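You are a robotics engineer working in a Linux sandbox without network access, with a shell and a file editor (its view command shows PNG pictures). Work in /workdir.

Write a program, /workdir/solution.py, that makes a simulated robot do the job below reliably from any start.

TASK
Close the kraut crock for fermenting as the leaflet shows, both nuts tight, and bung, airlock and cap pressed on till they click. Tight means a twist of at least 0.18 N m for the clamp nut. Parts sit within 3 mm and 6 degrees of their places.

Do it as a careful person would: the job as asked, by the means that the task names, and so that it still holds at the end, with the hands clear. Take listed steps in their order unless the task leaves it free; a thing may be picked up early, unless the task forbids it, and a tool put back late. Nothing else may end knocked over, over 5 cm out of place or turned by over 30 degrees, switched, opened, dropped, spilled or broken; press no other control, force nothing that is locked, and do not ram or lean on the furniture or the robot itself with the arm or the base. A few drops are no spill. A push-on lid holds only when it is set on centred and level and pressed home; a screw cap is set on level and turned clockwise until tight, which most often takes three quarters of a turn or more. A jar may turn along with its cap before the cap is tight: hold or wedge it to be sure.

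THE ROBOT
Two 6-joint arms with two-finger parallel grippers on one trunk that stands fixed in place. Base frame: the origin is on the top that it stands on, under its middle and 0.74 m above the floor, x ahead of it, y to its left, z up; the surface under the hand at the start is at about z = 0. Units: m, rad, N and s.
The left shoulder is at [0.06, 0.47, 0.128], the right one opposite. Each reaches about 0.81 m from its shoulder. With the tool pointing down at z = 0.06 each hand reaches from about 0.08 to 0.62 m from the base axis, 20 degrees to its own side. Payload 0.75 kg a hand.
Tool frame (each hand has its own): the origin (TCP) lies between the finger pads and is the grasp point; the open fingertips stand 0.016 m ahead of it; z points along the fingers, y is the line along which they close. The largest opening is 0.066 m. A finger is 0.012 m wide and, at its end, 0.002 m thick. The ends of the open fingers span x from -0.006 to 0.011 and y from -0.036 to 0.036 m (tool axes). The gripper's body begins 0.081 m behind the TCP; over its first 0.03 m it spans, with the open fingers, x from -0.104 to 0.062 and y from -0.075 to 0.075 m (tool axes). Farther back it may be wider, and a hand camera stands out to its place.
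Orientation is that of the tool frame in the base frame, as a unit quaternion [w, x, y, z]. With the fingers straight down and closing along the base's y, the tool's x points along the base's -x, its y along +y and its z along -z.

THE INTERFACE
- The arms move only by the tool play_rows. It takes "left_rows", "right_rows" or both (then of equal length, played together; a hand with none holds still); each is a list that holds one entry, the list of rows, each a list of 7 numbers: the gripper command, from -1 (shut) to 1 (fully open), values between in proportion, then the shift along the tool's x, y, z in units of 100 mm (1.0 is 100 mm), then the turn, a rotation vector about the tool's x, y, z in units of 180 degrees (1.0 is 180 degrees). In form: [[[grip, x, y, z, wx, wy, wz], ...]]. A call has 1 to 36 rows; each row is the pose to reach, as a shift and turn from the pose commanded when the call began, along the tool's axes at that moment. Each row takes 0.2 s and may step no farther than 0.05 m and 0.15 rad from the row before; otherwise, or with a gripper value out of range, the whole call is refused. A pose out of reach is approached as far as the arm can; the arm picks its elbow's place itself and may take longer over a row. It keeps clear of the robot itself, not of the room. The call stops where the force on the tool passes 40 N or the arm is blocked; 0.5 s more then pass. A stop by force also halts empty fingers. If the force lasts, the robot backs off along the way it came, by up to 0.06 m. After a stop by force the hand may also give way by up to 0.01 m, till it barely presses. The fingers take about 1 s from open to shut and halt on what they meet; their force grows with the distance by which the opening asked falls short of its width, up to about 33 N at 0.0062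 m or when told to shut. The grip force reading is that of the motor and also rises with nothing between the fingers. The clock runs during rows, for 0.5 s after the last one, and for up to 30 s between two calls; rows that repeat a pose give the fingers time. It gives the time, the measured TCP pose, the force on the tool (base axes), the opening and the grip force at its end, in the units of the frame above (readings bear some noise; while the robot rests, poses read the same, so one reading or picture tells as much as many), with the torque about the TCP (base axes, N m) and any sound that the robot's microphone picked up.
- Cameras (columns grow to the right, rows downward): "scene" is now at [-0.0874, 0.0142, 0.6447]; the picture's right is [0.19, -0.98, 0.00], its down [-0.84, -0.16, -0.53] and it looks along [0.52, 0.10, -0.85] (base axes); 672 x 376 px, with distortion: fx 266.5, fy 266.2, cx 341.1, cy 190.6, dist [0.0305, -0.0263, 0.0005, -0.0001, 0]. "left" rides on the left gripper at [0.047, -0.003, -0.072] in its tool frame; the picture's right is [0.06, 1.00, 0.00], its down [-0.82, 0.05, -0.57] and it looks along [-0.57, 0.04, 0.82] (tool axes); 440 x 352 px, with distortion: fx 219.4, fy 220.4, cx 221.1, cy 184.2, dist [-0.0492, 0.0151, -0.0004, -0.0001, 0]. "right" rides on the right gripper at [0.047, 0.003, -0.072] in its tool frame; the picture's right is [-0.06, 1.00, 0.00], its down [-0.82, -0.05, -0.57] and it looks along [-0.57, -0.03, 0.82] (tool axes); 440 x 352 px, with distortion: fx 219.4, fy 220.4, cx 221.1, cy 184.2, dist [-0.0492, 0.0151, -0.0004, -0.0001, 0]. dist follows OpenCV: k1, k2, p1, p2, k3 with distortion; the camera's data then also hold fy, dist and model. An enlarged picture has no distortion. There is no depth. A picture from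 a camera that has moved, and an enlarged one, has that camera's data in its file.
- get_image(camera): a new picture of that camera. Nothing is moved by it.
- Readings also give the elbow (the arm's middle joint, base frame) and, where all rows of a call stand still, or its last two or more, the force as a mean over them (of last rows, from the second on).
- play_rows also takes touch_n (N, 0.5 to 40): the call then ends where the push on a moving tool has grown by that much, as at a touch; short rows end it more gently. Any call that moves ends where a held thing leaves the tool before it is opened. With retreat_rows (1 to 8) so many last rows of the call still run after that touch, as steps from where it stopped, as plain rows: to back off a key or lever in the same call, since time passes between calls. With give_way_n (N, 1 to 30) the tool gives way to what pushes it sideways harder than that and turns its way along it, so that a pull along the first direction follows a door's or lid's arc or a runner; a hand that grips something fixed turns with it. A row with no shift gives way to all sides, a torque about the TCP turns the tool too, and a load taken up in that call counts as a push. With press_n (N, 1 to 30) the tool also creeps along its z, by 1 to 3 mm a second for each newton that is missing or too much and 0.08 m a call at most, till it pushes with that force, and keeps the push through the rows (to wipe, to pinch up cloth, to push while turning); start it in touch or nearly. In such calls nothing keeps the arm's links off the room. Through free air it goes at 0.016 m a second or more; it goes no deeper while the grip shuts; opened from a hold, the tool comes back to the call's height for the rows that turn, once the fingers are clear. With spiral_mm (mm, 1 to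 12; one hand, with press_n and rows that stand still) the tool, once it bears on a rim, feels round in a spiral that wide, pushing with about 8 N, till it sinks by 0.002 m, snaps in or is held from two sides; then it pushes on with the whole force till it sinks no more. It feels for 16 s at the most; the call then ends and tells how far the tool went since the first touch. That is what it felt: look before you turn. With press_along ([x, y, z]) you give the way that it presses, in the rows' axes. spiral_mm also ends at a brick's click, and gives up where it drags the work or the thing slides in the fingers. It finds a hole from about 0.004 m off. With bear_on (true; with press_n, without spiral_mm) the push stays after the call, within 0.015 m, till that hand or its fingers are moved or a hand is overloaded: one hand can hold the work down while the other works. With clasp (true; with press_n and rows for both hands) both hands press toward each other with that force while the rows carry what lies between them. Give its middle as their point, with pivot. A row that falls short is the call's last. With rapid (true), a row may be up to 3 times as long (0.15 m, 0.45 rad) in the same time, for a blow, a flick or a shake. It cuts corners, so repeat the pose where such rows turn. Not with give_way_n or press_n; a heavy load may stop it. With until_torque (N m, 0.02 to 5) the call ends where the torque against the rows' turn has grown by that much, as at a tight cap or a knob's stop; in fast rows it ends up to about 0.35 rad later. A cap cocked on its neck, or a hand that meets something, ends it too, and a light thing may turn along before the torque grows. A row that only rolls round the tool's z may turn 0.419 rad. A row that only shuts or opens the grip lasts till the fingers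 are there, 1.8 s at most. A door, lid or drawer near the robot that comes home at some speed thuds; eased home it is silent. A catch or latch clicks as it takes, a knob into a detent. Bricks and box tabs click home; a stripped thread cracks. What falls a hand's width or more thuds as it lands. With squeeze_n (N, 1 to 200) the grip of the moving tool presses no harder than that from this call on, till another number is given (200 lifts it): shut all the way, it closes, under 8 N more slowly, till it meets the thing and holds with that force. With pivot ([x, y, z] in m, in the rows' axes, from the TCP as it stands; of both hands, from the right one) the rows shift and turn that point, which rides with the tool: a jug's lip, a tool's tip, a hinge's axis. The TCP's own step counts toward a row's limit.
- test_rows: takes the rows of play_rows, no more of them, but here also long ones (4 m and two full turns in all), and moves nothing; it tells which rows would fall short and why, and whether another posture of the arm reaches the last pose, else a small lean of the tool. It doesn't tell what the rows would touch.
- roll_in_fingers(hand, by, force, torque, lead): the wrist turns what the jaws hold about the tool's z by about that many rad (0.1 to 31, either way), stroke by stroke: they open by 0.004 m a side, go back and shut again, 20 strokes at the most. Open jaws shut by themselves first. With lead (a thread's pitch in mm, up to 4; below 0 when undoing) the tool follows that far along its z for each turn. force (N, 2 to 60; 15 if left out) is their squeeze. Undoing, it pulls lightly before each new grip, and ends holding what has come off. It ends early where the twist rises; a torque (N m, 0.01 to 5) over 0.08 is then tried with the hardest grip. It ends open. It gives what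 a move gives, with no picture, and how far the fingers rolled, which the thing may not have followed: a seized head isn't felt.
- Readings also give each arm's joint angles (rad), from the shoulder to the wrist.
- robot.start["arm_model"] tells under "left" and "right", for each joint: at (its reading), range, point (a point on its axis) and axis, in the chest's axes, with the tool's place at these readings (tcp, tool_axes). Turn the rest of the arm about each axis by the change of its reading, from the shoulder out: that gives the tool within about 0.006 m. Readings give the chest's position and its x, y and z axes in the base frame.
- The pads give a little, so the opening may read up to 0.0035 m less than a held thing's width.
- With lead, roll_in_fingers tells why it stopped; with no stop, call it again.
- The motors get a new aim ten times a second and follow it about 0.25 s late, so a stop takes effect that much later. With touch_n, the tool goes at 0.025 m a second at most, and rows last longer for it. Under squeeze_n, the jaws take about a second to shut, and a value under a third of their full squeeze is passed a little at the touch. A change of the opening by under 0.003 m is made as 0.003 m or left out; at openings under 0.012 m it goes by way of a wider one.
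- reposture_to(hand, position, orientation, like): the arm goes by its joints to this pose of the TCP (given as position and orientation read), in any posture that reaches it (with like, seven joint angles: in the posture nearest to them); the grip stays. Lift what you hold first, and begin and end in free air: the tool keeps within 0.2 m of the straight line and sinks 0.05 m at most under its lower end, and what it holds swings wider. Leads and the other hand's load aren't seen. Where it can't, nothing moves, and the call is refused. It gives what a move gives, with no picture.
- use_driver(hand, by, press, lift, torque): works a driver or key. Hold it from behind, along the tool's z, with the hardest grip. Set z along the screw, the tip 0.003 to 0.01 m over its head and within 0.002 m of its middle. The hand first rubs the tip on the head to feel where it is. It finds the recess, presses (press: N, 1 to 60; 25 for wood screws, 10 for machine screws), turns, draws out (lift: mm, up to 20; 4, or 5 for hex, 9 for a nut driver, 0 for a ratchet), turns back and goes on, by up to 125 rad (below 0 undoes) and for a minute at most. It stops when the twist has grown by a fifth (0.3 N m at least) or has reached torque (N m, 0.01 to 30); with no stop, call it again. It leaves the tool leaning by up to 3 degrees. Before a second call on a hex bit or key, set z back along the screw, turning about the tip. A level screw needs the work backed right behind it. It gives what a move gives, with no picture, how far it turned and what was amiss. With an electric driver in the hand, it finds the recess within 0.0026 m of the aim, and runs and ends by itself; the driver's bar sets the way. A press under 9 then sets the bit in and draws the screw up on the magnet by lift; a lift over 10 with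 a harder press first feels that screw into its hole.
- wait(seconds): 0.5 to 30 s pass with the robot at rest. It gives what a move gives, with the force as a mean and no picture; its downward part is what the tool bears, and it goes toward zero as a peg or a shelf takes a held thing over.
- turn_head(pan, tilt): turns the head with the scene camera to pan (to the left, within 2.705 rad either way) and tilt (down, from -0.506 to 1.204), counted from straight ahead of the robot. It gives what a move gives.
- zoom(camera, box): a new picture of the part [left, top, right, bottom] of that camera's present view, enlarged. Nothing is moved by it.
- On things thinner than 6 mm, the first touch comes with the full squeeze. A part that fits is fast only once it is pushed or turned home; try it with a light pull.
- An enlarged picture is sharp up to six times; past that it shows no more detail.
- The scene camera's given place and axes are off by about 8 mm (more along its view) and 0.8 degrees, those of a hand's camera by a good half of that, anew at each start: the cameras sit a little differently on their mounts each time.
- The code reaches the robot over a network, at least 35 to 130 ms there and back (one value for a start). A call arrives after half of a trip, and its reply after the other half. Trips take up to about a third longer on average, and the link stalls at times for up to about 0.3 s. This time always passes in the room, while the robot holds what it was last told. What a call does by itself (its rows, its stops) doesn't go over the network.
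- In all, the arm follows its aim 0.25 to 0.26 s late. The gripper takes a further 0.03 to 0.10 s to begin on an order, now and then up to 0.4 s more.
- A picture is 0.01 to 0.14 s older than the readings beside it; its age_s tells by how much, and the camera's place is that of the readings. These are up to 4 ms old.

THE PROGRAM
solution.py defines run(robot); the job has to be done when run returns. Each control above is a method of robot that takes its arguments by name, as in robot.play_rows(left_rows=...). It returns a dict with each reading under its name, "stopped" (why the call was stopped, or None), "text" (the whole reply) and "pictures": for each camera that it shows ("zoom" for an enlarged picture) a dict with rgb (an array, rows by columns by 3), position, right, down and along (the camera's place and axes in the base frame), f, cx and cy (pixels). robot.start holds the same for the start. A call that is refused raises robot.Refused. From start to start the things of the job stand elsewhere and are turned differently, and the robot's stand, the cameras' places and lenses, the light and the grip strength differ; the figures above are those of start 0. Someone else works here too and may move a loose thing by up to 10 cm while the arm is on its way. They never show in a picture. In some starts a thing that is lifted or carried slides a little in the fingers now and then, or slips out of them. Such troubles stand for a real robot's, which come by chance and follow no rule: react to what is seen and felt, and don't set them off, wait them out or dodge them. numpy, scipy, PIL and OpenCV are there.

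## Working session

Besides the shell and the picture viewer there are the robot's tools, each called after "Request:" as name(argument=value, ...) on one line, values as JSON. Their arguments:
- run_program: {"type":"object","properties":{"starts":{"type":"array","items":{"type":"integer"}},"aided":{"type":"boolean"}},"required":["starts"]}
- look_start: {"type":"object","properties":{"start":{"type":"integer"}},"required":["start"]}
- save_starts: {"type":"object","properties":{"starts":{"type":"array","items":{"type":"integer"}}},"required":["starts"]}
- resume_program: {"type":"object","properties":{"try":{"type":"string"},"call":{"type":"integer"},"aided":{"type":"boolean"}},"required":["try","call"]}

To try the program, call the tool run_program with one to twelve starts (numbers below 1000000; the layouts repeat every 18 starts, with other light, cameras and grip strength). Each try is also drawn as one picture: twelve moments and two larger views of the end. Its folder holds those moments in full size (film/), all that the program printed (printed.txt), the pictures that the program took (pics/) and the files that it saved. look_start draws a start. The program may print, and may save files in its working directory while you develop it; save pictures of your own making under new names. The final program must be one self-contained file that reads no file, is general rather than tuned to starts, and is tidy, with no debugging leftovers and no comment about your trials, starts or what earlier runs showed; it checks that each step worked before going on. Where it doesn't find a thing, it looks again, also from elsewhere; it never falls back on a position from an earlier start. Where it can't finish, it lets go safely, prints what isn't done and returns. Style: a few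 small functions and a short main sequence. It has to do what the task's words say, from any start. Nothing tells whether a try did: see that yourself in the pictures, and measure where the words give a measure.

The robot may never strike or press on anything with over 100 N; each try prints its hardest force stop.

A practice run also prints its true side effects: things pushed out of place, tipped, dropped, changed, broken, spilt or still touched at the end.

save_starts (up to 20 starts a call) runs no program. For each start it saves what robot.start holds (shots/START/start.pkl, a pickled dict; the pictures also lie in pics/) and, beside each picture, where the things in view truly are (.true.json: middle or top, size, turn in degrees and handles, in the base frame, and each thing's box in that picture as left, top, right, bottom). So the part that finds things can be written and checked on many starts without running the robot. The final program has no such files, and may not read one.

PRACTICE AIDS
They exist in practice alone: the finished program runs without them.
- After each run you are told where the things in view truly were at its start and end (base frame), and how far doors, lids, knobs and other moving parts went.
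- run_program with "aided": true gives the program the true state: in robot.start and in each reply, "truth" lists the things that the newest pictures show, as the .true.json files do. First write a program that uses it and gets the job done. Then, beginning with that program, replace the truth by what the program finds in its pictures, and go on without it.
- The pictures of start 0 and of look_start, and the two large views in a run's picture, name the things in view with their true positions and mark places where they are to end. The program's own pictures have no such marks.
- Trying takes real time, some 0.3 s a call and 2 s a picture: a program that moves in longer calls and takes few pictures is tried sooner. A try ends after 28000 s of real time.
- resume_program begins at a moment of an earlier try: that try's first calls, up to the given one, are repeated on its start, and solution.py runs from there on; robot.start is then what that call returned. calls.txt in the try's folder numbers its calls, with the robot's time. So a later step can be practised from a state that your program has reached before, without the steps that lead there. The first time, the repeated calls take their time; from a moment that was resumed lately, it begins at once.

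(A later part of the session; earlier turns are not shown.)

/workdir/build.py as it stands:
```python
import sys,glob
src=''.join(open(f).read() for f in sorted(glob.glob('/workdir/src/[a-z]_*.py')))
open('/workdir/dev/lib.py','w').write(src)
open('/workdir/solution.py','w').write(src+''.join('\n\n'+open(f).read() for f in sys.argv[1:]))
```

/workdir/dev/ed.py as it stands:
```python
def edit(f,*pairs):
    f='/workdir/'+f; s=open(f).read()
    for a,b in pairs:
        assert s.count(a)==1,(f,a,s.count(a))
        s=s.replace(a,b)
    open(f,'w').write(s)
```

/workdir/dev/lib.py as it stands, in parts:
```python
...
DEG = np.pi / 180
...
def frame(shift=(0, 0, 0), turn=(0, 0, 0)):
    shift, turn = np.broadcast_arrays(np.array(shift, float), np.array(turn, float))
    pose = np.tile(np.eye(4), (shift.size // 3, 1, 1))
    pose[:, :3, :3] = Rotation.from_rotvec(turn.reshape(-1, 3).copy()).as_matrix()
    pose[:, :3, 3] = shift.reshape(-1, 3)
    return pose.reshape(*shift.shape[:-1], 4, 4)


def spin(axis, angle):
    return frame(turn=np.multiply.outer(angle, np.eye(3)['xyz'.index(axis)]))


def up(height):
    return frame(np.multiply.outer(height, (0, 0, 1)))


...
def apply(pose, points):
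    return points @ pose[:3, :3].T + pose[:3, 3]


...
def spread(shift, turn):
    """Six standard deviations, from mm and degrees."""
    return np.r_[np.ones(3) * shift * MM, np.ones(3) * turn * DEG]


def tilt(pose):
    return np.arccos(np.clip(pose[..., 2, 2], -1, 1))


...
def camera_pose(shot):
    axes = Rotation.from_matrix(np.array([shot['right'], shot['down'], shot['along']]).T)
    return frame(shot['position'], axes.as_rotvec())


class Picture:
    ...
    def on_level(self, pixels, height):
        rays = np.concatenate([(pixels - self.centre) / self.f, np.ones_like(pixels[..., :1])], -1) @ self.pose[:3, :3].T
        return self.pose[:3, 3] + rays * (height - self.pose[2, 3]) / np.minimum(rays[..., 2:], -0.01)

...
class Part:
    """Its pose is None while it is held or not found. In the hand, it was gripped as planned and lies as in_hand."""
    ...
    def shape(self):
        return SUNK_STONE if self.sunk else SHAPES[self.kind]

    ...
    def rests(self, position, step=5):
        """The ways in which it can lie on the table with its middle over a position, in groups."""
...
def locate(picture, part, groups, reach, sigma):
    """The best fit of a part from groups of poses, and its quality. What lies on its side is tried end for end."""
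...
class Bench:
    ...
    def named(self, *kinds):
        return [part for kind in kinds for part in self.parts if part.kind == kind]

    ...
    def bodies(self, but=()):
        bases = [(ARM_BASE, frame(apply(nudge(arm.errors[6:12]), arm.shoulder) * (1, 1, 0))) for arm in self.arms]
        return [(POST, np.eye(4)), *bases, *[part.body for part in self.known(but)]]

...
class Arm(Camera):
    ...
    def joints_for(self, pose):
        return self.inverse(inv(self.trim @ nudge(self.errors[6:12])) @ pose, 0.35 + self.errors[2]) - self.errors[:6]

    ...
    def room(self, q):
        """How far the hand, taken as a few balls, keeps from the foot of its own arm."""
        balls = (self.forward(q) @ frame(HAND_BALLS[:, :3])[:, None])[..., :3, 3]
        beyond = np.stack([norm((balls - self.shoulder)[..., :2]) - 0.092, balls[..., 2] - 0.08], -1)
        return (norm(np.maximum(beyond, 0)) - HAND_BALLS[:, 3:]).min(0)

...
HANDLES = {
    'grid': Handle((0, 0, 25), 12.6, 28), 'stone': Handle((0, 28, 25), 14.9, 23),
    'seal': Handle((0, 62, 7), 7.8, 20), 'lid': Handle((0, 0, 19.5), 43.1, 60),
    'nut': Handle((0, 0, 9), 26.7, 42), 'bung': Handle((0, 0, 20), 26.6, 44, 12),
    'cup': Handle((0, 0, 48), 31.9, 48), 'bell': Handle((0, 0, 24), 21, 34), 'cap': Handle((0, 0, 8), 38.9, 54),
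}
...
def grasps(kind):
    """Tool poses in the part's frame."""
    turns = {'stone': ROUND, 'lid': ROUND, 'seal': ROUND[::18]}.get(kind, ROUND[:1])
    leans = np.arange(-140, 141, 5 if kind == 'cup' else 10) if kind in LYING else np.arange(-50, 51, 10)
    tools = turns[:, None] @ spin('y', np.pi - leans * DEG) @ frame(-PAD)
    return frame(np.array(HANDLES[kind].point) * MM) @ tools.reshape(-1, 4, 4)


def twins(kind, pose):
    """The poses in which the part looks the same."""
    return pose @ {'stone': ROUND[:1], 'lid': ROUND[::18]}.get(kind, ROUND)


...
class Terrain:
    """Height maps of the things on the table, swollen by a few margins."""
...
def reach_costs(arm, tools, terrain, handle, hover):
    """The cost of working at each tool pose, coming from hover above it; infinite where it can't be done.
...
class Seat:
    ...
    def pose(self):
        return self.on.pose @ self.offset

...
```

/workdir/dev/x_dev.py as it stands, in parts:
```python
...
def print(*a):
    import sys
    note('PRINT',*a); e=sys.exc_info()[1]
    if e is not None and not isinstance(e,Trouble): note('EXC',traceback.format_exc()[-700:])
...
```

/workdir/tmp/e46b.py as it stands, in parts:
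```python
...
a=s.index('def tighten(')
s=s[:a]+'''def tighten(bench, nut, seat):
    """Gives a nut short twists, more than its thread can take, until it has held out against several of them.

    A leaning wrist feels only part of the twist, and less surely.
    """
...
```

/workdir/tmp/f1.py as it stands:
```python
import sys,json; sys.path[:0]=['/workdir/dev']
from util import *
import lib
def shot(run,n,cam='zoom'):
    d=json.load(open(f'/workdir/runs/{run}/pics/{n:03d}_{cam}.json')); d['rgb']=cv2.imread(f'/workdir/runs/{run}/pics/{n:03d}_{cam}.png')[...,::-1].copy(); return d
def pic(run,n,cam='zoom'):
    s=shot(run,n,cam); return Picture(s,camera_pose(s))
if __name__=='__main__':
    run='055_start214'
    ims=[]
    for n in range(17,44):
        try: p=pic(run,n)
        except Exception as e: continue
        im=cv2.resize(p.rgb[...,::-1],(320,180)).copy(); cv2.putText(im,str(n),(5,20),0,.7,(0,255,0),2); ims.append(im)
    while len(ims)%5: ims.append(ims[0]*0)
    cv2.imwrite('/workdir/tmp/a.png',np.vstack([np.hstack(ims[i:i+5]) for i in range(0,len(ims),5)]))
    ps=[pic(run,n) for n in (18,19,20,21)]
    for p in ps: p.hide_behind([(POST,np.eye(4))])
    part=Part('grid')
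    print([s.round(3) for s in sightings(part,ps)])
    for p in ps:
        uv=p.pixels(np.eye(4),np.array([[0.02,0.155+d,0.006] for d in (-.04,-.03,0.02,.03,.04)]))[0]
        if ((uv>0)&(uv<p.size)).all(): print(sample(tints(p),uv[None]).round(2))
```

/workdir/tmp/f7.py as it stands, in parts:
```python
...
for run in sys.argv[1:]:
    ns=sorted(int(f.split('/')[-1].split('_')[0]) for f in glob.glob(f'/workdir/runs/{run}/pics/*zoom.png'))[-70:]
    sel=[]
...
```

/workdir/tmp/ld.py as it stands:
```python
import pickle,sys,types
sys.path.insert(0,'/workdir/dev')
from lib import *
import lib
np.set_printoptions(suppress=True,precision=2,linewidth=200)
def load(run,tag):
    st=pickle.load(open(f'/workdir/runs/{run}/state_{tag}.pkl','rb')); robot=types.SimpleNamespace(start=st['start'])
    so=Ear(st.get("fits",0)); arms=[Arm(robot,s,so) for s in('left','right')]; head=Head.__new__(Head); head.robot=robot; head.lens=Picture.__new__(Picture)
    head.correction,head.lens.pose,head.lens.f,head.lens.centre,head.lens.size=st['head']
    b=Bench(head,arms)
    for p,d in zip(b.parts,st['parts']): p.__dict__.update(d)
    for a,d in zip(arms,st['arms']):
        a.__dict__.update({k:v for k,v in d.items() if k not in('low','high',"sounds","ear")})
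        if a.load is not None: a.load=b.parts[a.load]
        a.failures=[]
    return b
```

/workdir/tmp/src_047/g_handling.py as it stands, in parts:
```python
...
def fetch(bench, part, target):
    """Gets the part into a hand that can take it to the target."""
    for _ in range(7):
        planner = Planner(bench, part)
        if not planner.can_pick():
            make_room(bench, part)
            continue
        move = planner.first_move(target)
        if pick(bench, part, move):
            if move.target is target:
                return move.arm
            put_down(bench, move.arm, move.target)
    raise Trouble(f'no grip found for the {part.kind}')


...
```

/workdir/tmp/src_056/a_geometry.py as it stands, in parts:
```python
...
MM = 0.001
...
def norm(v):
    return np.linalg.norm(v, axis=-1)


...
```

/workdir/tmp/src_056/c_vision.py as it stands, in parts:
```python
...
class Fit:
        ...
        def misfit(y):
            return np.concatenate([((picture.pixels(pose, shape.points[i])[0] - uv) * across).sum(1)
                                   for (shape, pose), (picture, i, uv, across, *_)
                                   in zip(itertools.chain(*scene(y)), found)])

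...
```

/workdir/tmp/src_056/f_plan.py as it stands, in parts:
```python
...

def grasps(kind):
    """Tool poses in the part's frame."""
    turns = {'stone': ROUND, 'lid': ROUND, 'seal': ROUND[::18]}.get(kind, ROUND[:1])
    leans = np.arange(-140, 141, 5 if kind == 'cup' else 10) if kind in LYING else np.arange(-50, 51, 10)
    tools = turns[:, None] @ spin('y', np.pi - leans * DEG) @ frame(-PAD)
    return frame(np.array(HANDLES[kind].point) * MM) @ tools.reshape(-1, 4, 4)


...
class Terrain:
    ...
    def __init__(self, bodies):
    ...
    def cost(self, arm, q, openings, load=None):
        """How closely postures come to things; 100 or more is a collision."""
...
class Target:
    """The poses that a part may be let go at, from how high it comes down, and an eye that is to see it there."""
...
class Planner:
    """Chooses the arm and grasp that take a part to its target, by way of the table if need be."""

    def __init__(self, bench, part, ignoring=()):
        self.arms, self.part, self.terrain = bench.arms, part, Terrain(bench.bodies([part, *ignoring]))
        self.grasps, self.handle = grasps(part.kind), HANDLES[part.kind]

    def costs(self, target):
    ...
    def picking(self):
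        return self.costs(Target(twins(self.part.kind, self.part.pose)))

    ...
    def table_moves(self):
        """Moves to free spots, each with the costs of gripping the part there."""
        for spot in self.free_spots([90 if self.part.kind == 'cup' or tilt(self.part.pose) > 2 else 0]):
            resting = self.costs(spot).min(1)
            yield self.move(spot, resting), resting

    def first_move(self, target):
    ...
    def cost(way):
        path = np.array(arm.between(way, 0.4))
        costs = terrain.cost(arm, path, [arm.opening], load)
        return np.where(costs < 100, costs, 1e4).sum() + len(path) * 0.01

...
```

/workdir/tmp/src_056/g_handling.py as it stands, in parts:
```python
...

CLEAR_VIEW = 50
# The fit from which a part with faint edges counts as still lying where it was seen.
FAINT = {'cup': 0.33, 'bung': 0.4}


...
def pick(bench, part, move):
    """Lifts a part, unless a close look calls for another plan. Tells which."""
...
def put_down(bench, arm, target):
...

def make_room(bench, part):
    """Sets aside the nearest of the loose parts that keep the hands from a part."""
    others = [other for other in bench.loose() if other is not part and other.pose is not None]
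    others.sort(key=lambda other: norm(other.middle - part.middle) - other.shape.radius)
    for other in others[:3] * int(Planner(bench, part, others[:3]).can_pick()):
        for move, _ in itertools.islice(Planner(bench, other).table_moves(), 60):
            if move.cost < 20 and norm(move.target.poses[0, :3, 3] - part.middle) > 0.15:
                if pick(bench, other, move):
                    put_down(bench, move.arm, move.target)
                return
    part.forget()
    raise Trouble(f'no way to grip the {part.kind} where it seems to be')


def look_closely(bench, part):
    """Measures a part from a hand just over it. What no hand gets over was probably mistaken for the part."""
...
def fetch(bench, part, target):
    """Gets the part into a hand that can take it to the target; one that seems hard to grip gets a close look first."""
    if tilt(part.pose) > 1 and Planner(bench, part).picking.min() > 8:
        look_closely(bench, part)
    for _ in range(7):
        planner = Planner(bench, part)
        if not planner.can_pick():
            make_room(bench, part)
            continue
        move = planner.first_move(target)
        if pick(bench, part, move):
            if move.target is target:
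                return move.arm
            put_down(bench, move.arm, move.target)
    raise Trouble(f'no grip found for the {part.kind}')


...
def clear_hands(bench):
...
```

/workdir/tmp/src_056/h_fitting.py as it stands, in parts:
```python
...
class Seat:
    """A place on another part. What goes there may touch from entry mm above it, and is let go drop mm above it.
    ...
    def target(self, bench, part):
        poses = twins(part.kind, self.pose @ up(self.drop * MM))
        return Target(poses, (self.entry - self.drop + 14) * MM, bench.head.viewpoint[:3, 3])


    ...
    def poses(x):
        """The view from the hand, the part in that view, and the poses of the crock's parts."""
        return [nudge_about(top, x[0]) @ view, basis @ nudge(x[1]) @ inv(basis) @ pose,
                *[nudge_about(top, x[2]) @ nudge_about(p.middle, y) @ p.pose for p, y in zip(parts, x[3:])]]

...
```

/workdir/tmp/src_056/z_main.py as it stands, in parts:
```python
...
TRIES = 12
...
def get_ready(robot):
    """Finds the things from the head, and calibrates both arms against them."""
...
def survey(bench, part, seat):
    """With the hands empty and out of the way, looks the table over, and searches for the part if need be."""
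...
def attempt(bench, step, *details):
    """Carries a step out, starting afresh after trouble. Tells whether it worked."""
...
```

```bash
cd /workdir && cat > tmp/f8.py <<'E'
import sys,re; sys.path[:0]=['/workdir/tmp']
from f1 import *
from ld import load
import lib
run='056_start225'
ns=sorted(int(f.split('/')[-1].split('_')[0]) for f in glob.glob(f'/workdir/runs/{run}/pics/*zoom.png'))
ims=[]
sel=[n for n in ns if shot(run,n)['position'][2]<.4 and shot(run,n)['position'][1]<-.2][-16:]
for n in sel:
    s=shot(run,n); print(n,s['position'],s['along'])
    im=cv2.resize(s['rgb'][...,::-1],(330,264)).copy(); cv2.putText(im,str(n),(5,20),0,.7,(0,255,0),2); ims.append(im)
while len(ims)%4: ims.append(ims[0]*0)
cv2.imwrite('/workdir/tmp/a.png',np.vstack([np.hstack(ims[i:i+4]) for i in range(0,len(ims),4)]))
part=Part('cup'); n=ns[-1]
p=pic(run,sel[-1]); pose,q=locate(p,part,part.rests(p.on_level(p.size/2.,.016))[1:],0.02,spread([20,20,8],[2,2,6])); print(q,apply(pose,part.shape.middle),pose[:3,2])
b=load('049_start189','ready')
for p_ in b.parts:
    if p_.kind not in('cup','holder','cap','bell','crock','leaflet'): p_.pose=None
cup=b.named('cup')[0]; ax=pose[:3,2]; az=np.arctan2(ax[1],ax[0])
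cup.pose=frame((.126,-.346,.0165))@spin('z',az)@spin('y',np.pi/2)@frame(-cup.shape.middle)
arm=b.arms[1]; arm.errors[:]=0
T=Terrain(b.bodies([cup]))
for z in (48,38,27,10):
    HANDLES['cup'].point=(0,0,z)
    tools=(twins('cup',cup.pose)[:,None]@grasps('cup')).reshape(-1,4,4)
    for hover in (.045,.02):
        c=reach_costs(arm,tools,T,HANDLES['cup'],hover); i=np.argsort(c)[:3]
        print(z,hover,np.isfinite(c).sum(),[(round(c[k],1),round(180-tilt(tools[k])/DEG),*(round(float(arm.room(arm.joints_for(up(h)@tools[k][None]))[0])*1e3) for h in (0,hover))) for k in i])
E
python3 tmp/f8.py; grep -h "TEST" runs/04[6-9]*/notes.txt runs/054*/notes.txt | cut -c1-220 | awk '{$1="";print}' | sed 's/[0-9.]\+/N/g' | sort | uniq -c | sort -rn | head
```

```text
84 [0.2363, -0.3169, 0.3117] [0.5032, 0.3891, -0.7716]
387 [0.4607, -0.211, 0.1531] [0.2298, 0.3703, -0.9]
399 [0.4574, -0.2123, 0.1475] [0.2103, 0.3662, -0.9065]
1470 [0.1397, -0.3444, 0.1551] [0.1611, 0.0616, -0.985]
1480 [0.1372, -0.3508, 0.158] [0.1605, 0.068, -0.9846]
1547 [0.2322, -0.3094, 0.3116] [0.5028, 0.4028, -0.7649]
1577 [0.1144, -0.3767, 0.183] [0.2306, 0.3674, -0.901]
1597 [0.1174, -0.3792, 0.1844] [0.1717, 0.4073, -0.897]
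1617 [0.1414, -0.2899, 0.1718] [-0.1786, -0.6661, -0.7241]
1639 [0.1746, -0.3102, 0.1713] [-0.5803, -0.393, -0.7133]
1660 [0.1279, -0.3362, 0.192] [-0.0223, -0.0729, -0.9971]
1680 [0.1402, -0.2907, 0.1707] [-0.1822, -0.6732, -0.7167]
1700 [0.1072, -0.3916, 0.177] [0.2276, 0.5455, -0.8066]
1720 [0.1418, -0.2896, 0.1695] [-0.1832, -0.6714, -0.718]
1740 [0.1066, -0.3883, 0.1784] [0.2256, 0.5413, -0.8101]
1761 [0.1272, -0.3372, 0.1906] [-0.015, -0.0753, -0.9971]
0.7305564155801668 [ 0.12 -0.35  0.02] [-0.85 -0.52  0.01]
48 0.045 38 [(np.float64(11.7), 41, -6, -6), (np.float64(11.7), 36, -7, -7), (np.float64(11.8), 40, -7, -7)]
48 0.02 38 [(np.float64(11.7), 41, -6, -6), (np.float64(11.7), 36, -7, -7), (np.float64(11.8), 40, -7, -7)]
38 0.045 52 [(np.float64(6.4), 31, 2, 2), (np.float64(6.4), 36, 3, 3), (np.float64(6.4), 27, 1, 1)]
38 0.02 55 [(np.float64(6.4), 31, 2, 2), (np.float64(6.4), 36, 3, 3), (np.float64(6.4), 27, 1, 1)]
27 0.045 57 [(np.float64(2.5), 25, 11, 11), (np.float64(2.5), 30, 12, 12), (np.float64(2.6), 22, 11, 11)]
27 0.02 61 [(np.float64(2.5), 25, 11, 11), (np.float64(2.5), 30, 12, 12), (np.float64(2.6), 22, 11, 11)]
10 0.045 68 [(np.float64(0.4), 20, 23, 27), (np.float64(0.6), 25, 28, 28), (np.float64(0.6), 18, 21, 27)]
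10 0.02 73 [(np.float64(0.4), 20, 23, 27), (np.float64(0.6), 25, 28, 28), (np.float64(0.6), 18, 21, 27)]
    119  TEST right hand would fall short: row N (row N: the arm would meet the robot's body; short by N m and N rad; no clear posture reaches the last pose from here)
     25  TEST right hand would fall short: row N, N (row N: the arm would meet the robot's body; short by N m and N rad; no clear posture reaches the last pose from here)
```

View /workdir/tmp/a.png

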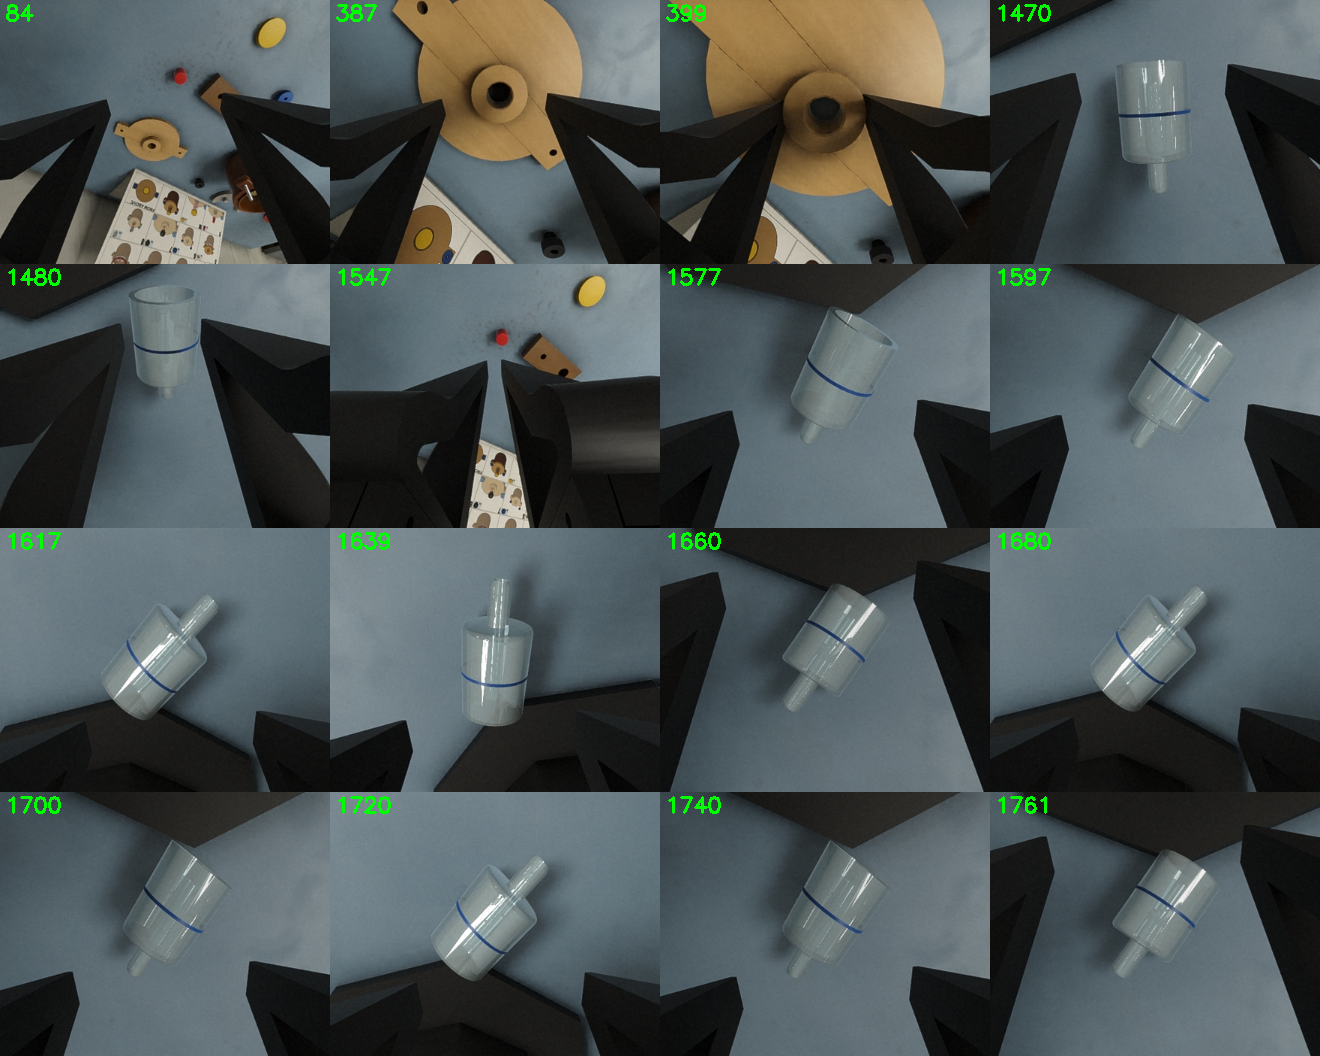

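```bash
cd /workdir && python3 - <<'E'
import sys; sys.path.insert(0,'dev')
from ed import edit
edit('src/f_plan.py',
('''def grasps(kind):
    """Tool poses in the part's frame."""''','''def grasps(kind, point):
    """Tool poses that grip a point, in the part's frame."""'''),
('''frame(np.array(HANDLES[kind].point) * MM) @ tools''','''frame(np.array(point) * MM) @ tools'''),
('''    def __init__(self, bench, part, ignoring=()):''','''    def __init__(self, bench, part, ignoring=(), point=None):'''),
('''        self.grasps, self.handle = grasps(part.kind), HANDLES[part.kind]
''','''        self.handle = HANDLES[part.kind]
        self.grasps = grasps(part.kind, point or self.handle.point)
'''))
edit('src/g_handling.py',
('''CLEAR_VIEW = 50
''','''CLEAR_VIEW = 50
HARD = 8
LOW_ON_CUP = (0, 0, 28)
'''),
('''def make_room(bench, part):''','''def set_aside(bench, planner, point, limit):
    """Takes a part to a free spot well away from a point. Tells whether there was such a move under a limit of cost."""
    for move, _ in itertools.islice(planner.table_moves(), 60):
        if move.cost < limit and norm(move.target.poses[0, :3, 3] - point) > 0.15:
            if pick(bench, planner.part, move):
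                put_down(bench, move.arm, move.target)
            return True
    return False


def make_room(bench, part):'''),
('''        for move, _ in itertools.islice(Planner(bench, other).table_moves(), 60):
            if move.cost < 20 and norm(move.target.poses[0, :3, 3] - part.middle) > 0.15:
                if pick(bench, other, move):
                    put_down(bench, move.arm, move.target)
                return
''','''        if set_aside(bench, Planner(bench, other), part.middle, 20):
            return
'''),
('''    """Gets the part into a hand that can take it to the target; one that seems hard to grip gets a close look first."""
    if tilt(part.pose) > 1 and Planner(bench, part).picking.min() > 8:
        look_closely(bench, part)
''','''    """Gets the part into a hand that can take it to the target.

    One that seems hard to grip gets a close look first. A cup whose rim is hemmed in is drawn out by its lower end.
    """
    if tilt(part.pose) > 1 and (cost := Planner(bench, part).picking.min()) > HARD:
        low = Planner(bench, part, point=LOW_ON_CUP)
        if part.kind != 'cup' or not set_aside(bench, low, part.middle, min(cost - 2, 20)):
            look_closely(bench, part)
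'''))
E
sed -n '/^def fetch/,/^def empty_hand/p' src/g_handling.py; grep -n "grasps(" src/*.py; cat dev/x_r.py
```

```text
def fetch(bench, part, target):
    """Gets the part into a hand that can take it to the target.

    One that seems hard to grip gets a close look first. A cup whose rim is hemmed in is drawn out by its lower end.
    """
    if tilt(part.pose) > 1 and (cost := Planner(bench, part).picking.min()) > HARD:
        low = Planner(bench, part, point=LOW_ON_CUP)
        if part.kind != 'cup' or not set_aside(bench, low, part.middle, min(cost - 2, 20)):
            look_closely(bench, part)
    for _ in range(7):
        planner = Planner(bench, part)
        if not planner.can_pick():
            make_room(bench, part)
            continue
        move = planner.first_move(target)
        if pick(bench, part, move):
            if move.target is target:
                return move.arm
            put_down(bench, move.arm, move.target)
    raise Trouble(f'no grip found for the {part.kind}')


def empty_hand(bench, arm):
src/f_plan.py:26:def grasps(kind, point):
src/f_plan.py:152:        self.grasps = grasps(part.kind, point or self.handle.point)
_run,_attempt,_steps,NAME=run,attempt,leaflet_steps,['']
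TAGS={'set the grid in':'grid','set the first stone in':'stone1','set the second stone in':'stone2','check a stone':'chk','lay the seal on':'seal','set the lid on':'lid','start the first nut':'start1','run the second nut down':'run2','run the first nut down':'run1','tighten the first nut':'tight1','tighten the second nut':'tight2','check the first nut':'again1','press the bung in':'bung','press the airlock in':'cup','set the bell in':'bell','check the airlock':'again2','press the cap on':'cap'}
def leaflet_steps(bench):
    save(bench,bench.head.robot.start,'ready')
    for step in _steps(bench):
        NAME[0]=TAGS[step[0]]; yield step
    NAME[0]='end'
def attempt(bench,*a):
    ok=_attempt(bench,*a); save(bench,bench.head.robot.start,NAME[0] if ok else 'exc'); return ok
def run(robot): _run(Counted(robot))
```

```bash
cd /workdir && python3 - <<'E'
import sys; sys.path.insert(0,'dev')
from ed import edit
edit('src/g_handling.py',
('''def fetch(bench, part, target):
    """Gets the part into a hand that can take it to the target.

    One that seems hard to grip gets a close look first. A cup whose rim is hemmed in is drawn out by its lower end.
    """
    if tilt(part.pose) > 1 and (cost := Planner(bench, part).picking.min()) > HARD:
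        low = Planner(bench, part, point=LOW_ON_CUP)
        if part.kind != 'cup' or not set_aside(bench, low, part.middle, min(cost - 2, 20)):
            look_closely(bench, part)
''','''def draw_out(bench, part, cost):
    """Sets a cup aside by its lower end, if that is clearly easier than a grip at the given cost. Tells whether it was."""
    return part.kind == 'cup' and set_aside(bench, Planner(bench, part, point=LOW_ON_CUP), part.middle, min(cost - 2, 20))


def fetch(bench, part, target):
    """Gets the part into a hand that can take it to the target. One that seems hard to grip is drawn out or looked at first."""
    cost = Planner(bench, part).picking.min() if tilt(part.pose) > 1 else 0
    if cost > HARD and not draw_out(bench, part, cost):
        look_closely(bench, part)
'''))
E
cat > dev/x_low.py <<'E'
import builtins
def show(bench,tag):
    t=bench.head.robot.zoom(camera='scene',box=[0,0,672,376]).get('truth',[])
    builtins.print(tag,[(x['centre'],x['yaw']) for x in t if 'cup' in x['name']])
def place(bench):
    cup=bench.named('cup')[0]; survey(bench,cup,None)
    pose=frame((.129,-.343,.0165))@spin('z',np.arctan2(-.52,-.85))@spin('y',np.pi/2)@frame(-cup.shape.middle)
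    spot=Target(twins('cup',pose))
    for _ in range(4):
        pl=Planner(bench,cup,point=LOW_ON_CUP); move=pl.first_move(spot); builtins.print('move',round(move.cost,1),move.target is spot)
        if pick(bench,cup,move):
            put_down(bench,move.arm,move.target)
            if move.target is spot: return
def recover(bench):
    cup=bench.named('cup')[0]; survey(bench,cup,None)
    builtins.print('cost',Planner(bench,cup).picking.min())
    arm=fetch(bench,cup,Seat(bench.crock,up(0.144),17,0,(2,2,2)).target(bench,cup))
    builtins.print('held',arm.side,cup.lifts,np.round(misfit(cup,cup.in_hand,cup.planned),1))
def run(robot):
    global TRIES; TRIES=3
    bench=get_ready(robot)
    builtins.print('place',attempt(bench,place)); clear_hands(bench); show(bench,'placed')
    builtins.print('recover',attempt(bench,recover))
E
python3 build.py dev/x_low.py
```

```text
(no output)
```

Request:
run_program(starts=[225,207,189], aided=true)

```text
start 225: the program ran to its end; ended at 279 s after 203 calls; force stops 0; side effects: kc airlock is still touched; picture: runs/057_start225/film.png
truly, at the start (base frame, m): kraut crock middle [0.377, 0.075, 0.075], turned -95.0 degrees; pressing grid middle [0.143, 0.203, 0.019], turned -21.0 degrees; weight stone middle [0.524, 0.157, 0.016], turned 152.0 degrees; weight stone middle [0.516, 0.273, 0.016], turned 169.0 degrees; rubber seal middle [0.478, 0.458, 0.004], turned 78.0 degrees; crock lid middle [0.474, -0.182, 0.013], turned 101.0 degrees; airlock bell middle [0.306, -0.235, 0.015], turned 72.0 degrees; clamp nut middle [0.411, 0.229, 0.008], turned -89.0 degrees; clamp nut middle [0.211, -0.04, 0.008], turned -169.0 degrees; rubber bung middle [0.521, 0.031, 0.012], turned 47.0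 degrees; airlock cup middle [0.162, -0.336, 0.017], turned -154.0 degrees; dust cap middle [0.168, -0.162, 0.006], turned -66.0 degrees; airlock holder middle [0.285, -0.12, 0.012], turned -90.0 degrees; kraut crock leaflet middle [0.694, 0.05, 0.133], turned -90.0 degrees
truly, at the end (base frame, m): kraut crock middle [0.377, 0.075, 0.075], turned -95.0 degrees; pressing grid middle [0.143, 0.203, 0.019], turned -21.0 degrees; weight stone middle [0.524, 0.157, 0.016], turned 152.0 degrees; weight stone middle [0.516, 0.273, 0.016], turned 169.0 degrees; rubber seal middle [0.478, 0.458, 0.004], turned 78.0 degrees; crock lid middle [0.474, -0.182, 0.013], turned 101.0 degrees; airlock bell middle [0.306, -0.235, 0.015], turned 72.0 degrees; clamp nut middle [0.411, 0.229, 0.008], turned -89.0 degrees; clamp nut middle [0.211, -0.04, 0.008], turned -169.0 degrees; rubber bung middle [0.521, 0.031, 0.012], turned 47.0 degrees; airlock cup middle [0.22, 0.063, 0.06], turned 0.0 degrees; dust cap middle [0.168, -0.162, 0.006], turned -66.0 degrees; airlock holder middle [0.285, -0.12, 0.012], turned -90.0 degrees
move 3.2 True
place True
placed [([0.122, -0.339, 0.017], 121.0)]
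cost 10.64401418883111
held left 4 [0.3 0.5 0.3]
recover True

start 207: the program ran to its end; ended at 330 s after 237 calls; force stops 0; side effects: kc airlock is still touched; picture: runs/057_start207/film.png
truly, at the start (base frame, m): kraut crock middle [0.377, 0.075, 0.075], turned -95.0 degrees; pressing grid middle [0.143, 0.203, 0.019], turned -21.0 degrees; weight stone middle [0.524, 0.157, 0.016], turned 152.0 degrees; weight stone middle [0.516, 0.273, 0.016], turned 169.0 degrees; rubber seal middle [0.478, 0.458, 0.004], turned 78.0 degrees; crock lid middle [0.474, -0.182, 0.013], turned 101.0 degrees; airlock bell middle [0.306, -0.235, 0.015], turned 72.0 degrees; clamp nut middle [0.411, 0.229, 0.008], turned -89.0 degrees; clamp nut middle [0.211, -0.04, 0.008], turned -169.0 degrees; rubber bung middle [0.521, 0.031, 0.012], turned 47.0 degrees; airlock cup middle [0.162, -0.336, 0.017], turned -154.0 degrees; dust cap middle [0.168, -0.162, 0.006], turned -66.0 degrees; airlock holder middle [0.285, -0.12, 0.012], turned -90.0 degrees; kraut crock leaflet middle [0.694, 0.05, 0.133], turned -90.0 degrees
truly, at the end (base frame, m): kraut crock middle [0.377, 0.075, 0.075], turned -95.0 degrees; pressing grid middle [0.143, 0.203, 0.019], turned -21.0 degrees; weight stone middle [0.524, 0.157, 0.016], turned 152.0 degrees; weight stone middle [0.516, 0.273, 0.016], turned 169.0 degrees; rubber seal middle [0.478, 0.458, 0.004], turned 78.0 degrees; crock lid middle [0.474, -0.182, 0.013], turned 101.0 degrees; airlock bell middle [0.306, -0.235, 0.015], turned 72.0 degrees; clamp nut middle [0.411, 0.229, 0.008], turned -89.0 degrees; clamp nut middle [0.211, -0.04, 0.008], turned -169.0 degrees; rubber bung middle [0.521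, 0.031, 0.012], turned 47.0 degrees; airlock cup middle [0.218, 0.029, 0.06], turned -179.0 degrees; dust cap middle [0.168, -0.162, 0.006], turned -66.0 degrees; airlock holder middle [0.285, -0.12, 0.012], turned -90.0 degrees
move 9.6 False
trying again: the cup is not where it was
move 6.5 True
place True
placed [([0.103, -0.343, 0.016], -73.0)]
cost 15.6826137132091
trying again: no clear way for the arm
cost 24.336842269986715
held left 4 [1.7 1.  0.9]
recover True

start 189: the program ran to its end; ended at 272 s after 202 calls; force stops 0; side effects: kc airlock is still touched; picture: runs/057_start189/film.png
truly, at the start (base frame, m): kraut crock middle [0.377, 0.075, 0.075], turned -95.0 degrees; pressing grid middle [0.143, 0.203, 0.019], turned -21.0 degrees; weight stone middle [0.524, 0.157, 0.016], turned 152.0 degrees; weight stone middle [0.516, 0.273, 0.016], turned 169.0 degrees; rubber seal middle [0.478, 0.458, 0.004], turned 78.0 degrees; crock lid middle [0.474, -0.182, 0.013], turned 101.0 degrees; airlock bell middle [0.306, -0.235, 0.015], turned 72.0 degrees; clamp nut middle [0.411, 0.229, 0.008], turned -89.0 degrees; clamp nut middle [0.211, -0.04, 0.008], turned -169.0 degrees; rubber bung middle [0.521, 0.031, 0.012], turned 47.0 degrees; airlock cup middle [0.162, -0.336, 0.017], turned -154.0 degrees; dust cap middle [0.168, -0.162, 0.006], turned -66.0 degrees; airlock holder middle [0.285, -0.12, 0.012], turned -90.0 degrees; kraut crock leaflet middle [0.694, 0.05, 0.133], turned -90.0 degrees
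truly, at the end (base frame, m): kraut crock middle [0.377, 0.075, 0.075], turned -95.0 degrees; pressing grid middle [0.143, 0.203, 0.019], turned -21.0 degrees; weight stone middle [0.524, 0.157, 0.016], turned 152.0 degrees; weight stone middle [0.516, 0.273, 0.016], turned 169.0 degrees; rubber seal middle [0.478, 0.458, 0.004], turned 78.0 degrees; crock lid middle [0.474, -0.182, 0.013], turned 101.0 degrees; airlock bell middle [0.306, -0.235, 0.015], turned 72.0 degrees; clamp nut middle [0.411, 0.229, 0.008], turned -89.0 degrees; clamp nut middle [0.211, -0.04, 0.008], turned -169.0 degrees; rubber bung middle [0.521, 0.031, 0.012], turned 47.0 degrees; airlock cup middle [0.228, 0.156, 0.062], turned -31.0 degrees; dust cap middle [0.168, -0.162, 0.006], turned -66.0 degrees; airlock holder middle [0.285, -0.12, 0.012], turned -90.0 degrees
move 2.4 True
place True
placed [([0.123, -0.339, 0.017], 122.0)]
cost 8.92052458321747
held left 4 [0.  0.3 0.5]
recover True
```

```bash
cd /workdir && python3 build.py && python3 -c "import solution" && cp solution.py tmp/solution_final_c.py && md5sum solution.py && diff tmp/solution_final_b.py solution.py | grep -c . && tail -15 solution.py && awk 'length>135' solution.py | wc -l
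```

```text
c168a968bc4ed018ede7eb4fcba8172d  solution.py
55


def run(robot):
    try:
        bench = get_ready(robot)
    except (Trouble, robot.Refused) as trouble:
        print(f'nothing is done: {trouble}')
        return
    undone = []
    for name, *step in leaflet_steps(bench):
        if undone or not attempt(bench, fit_part, *step):
            undone.append(name)
    if not attempt(bench, clear_hands):
        undone.append('take the hands away')
    print('not done: ' + ', '.join(undone) if undone else 'the crock is closed')
2
```

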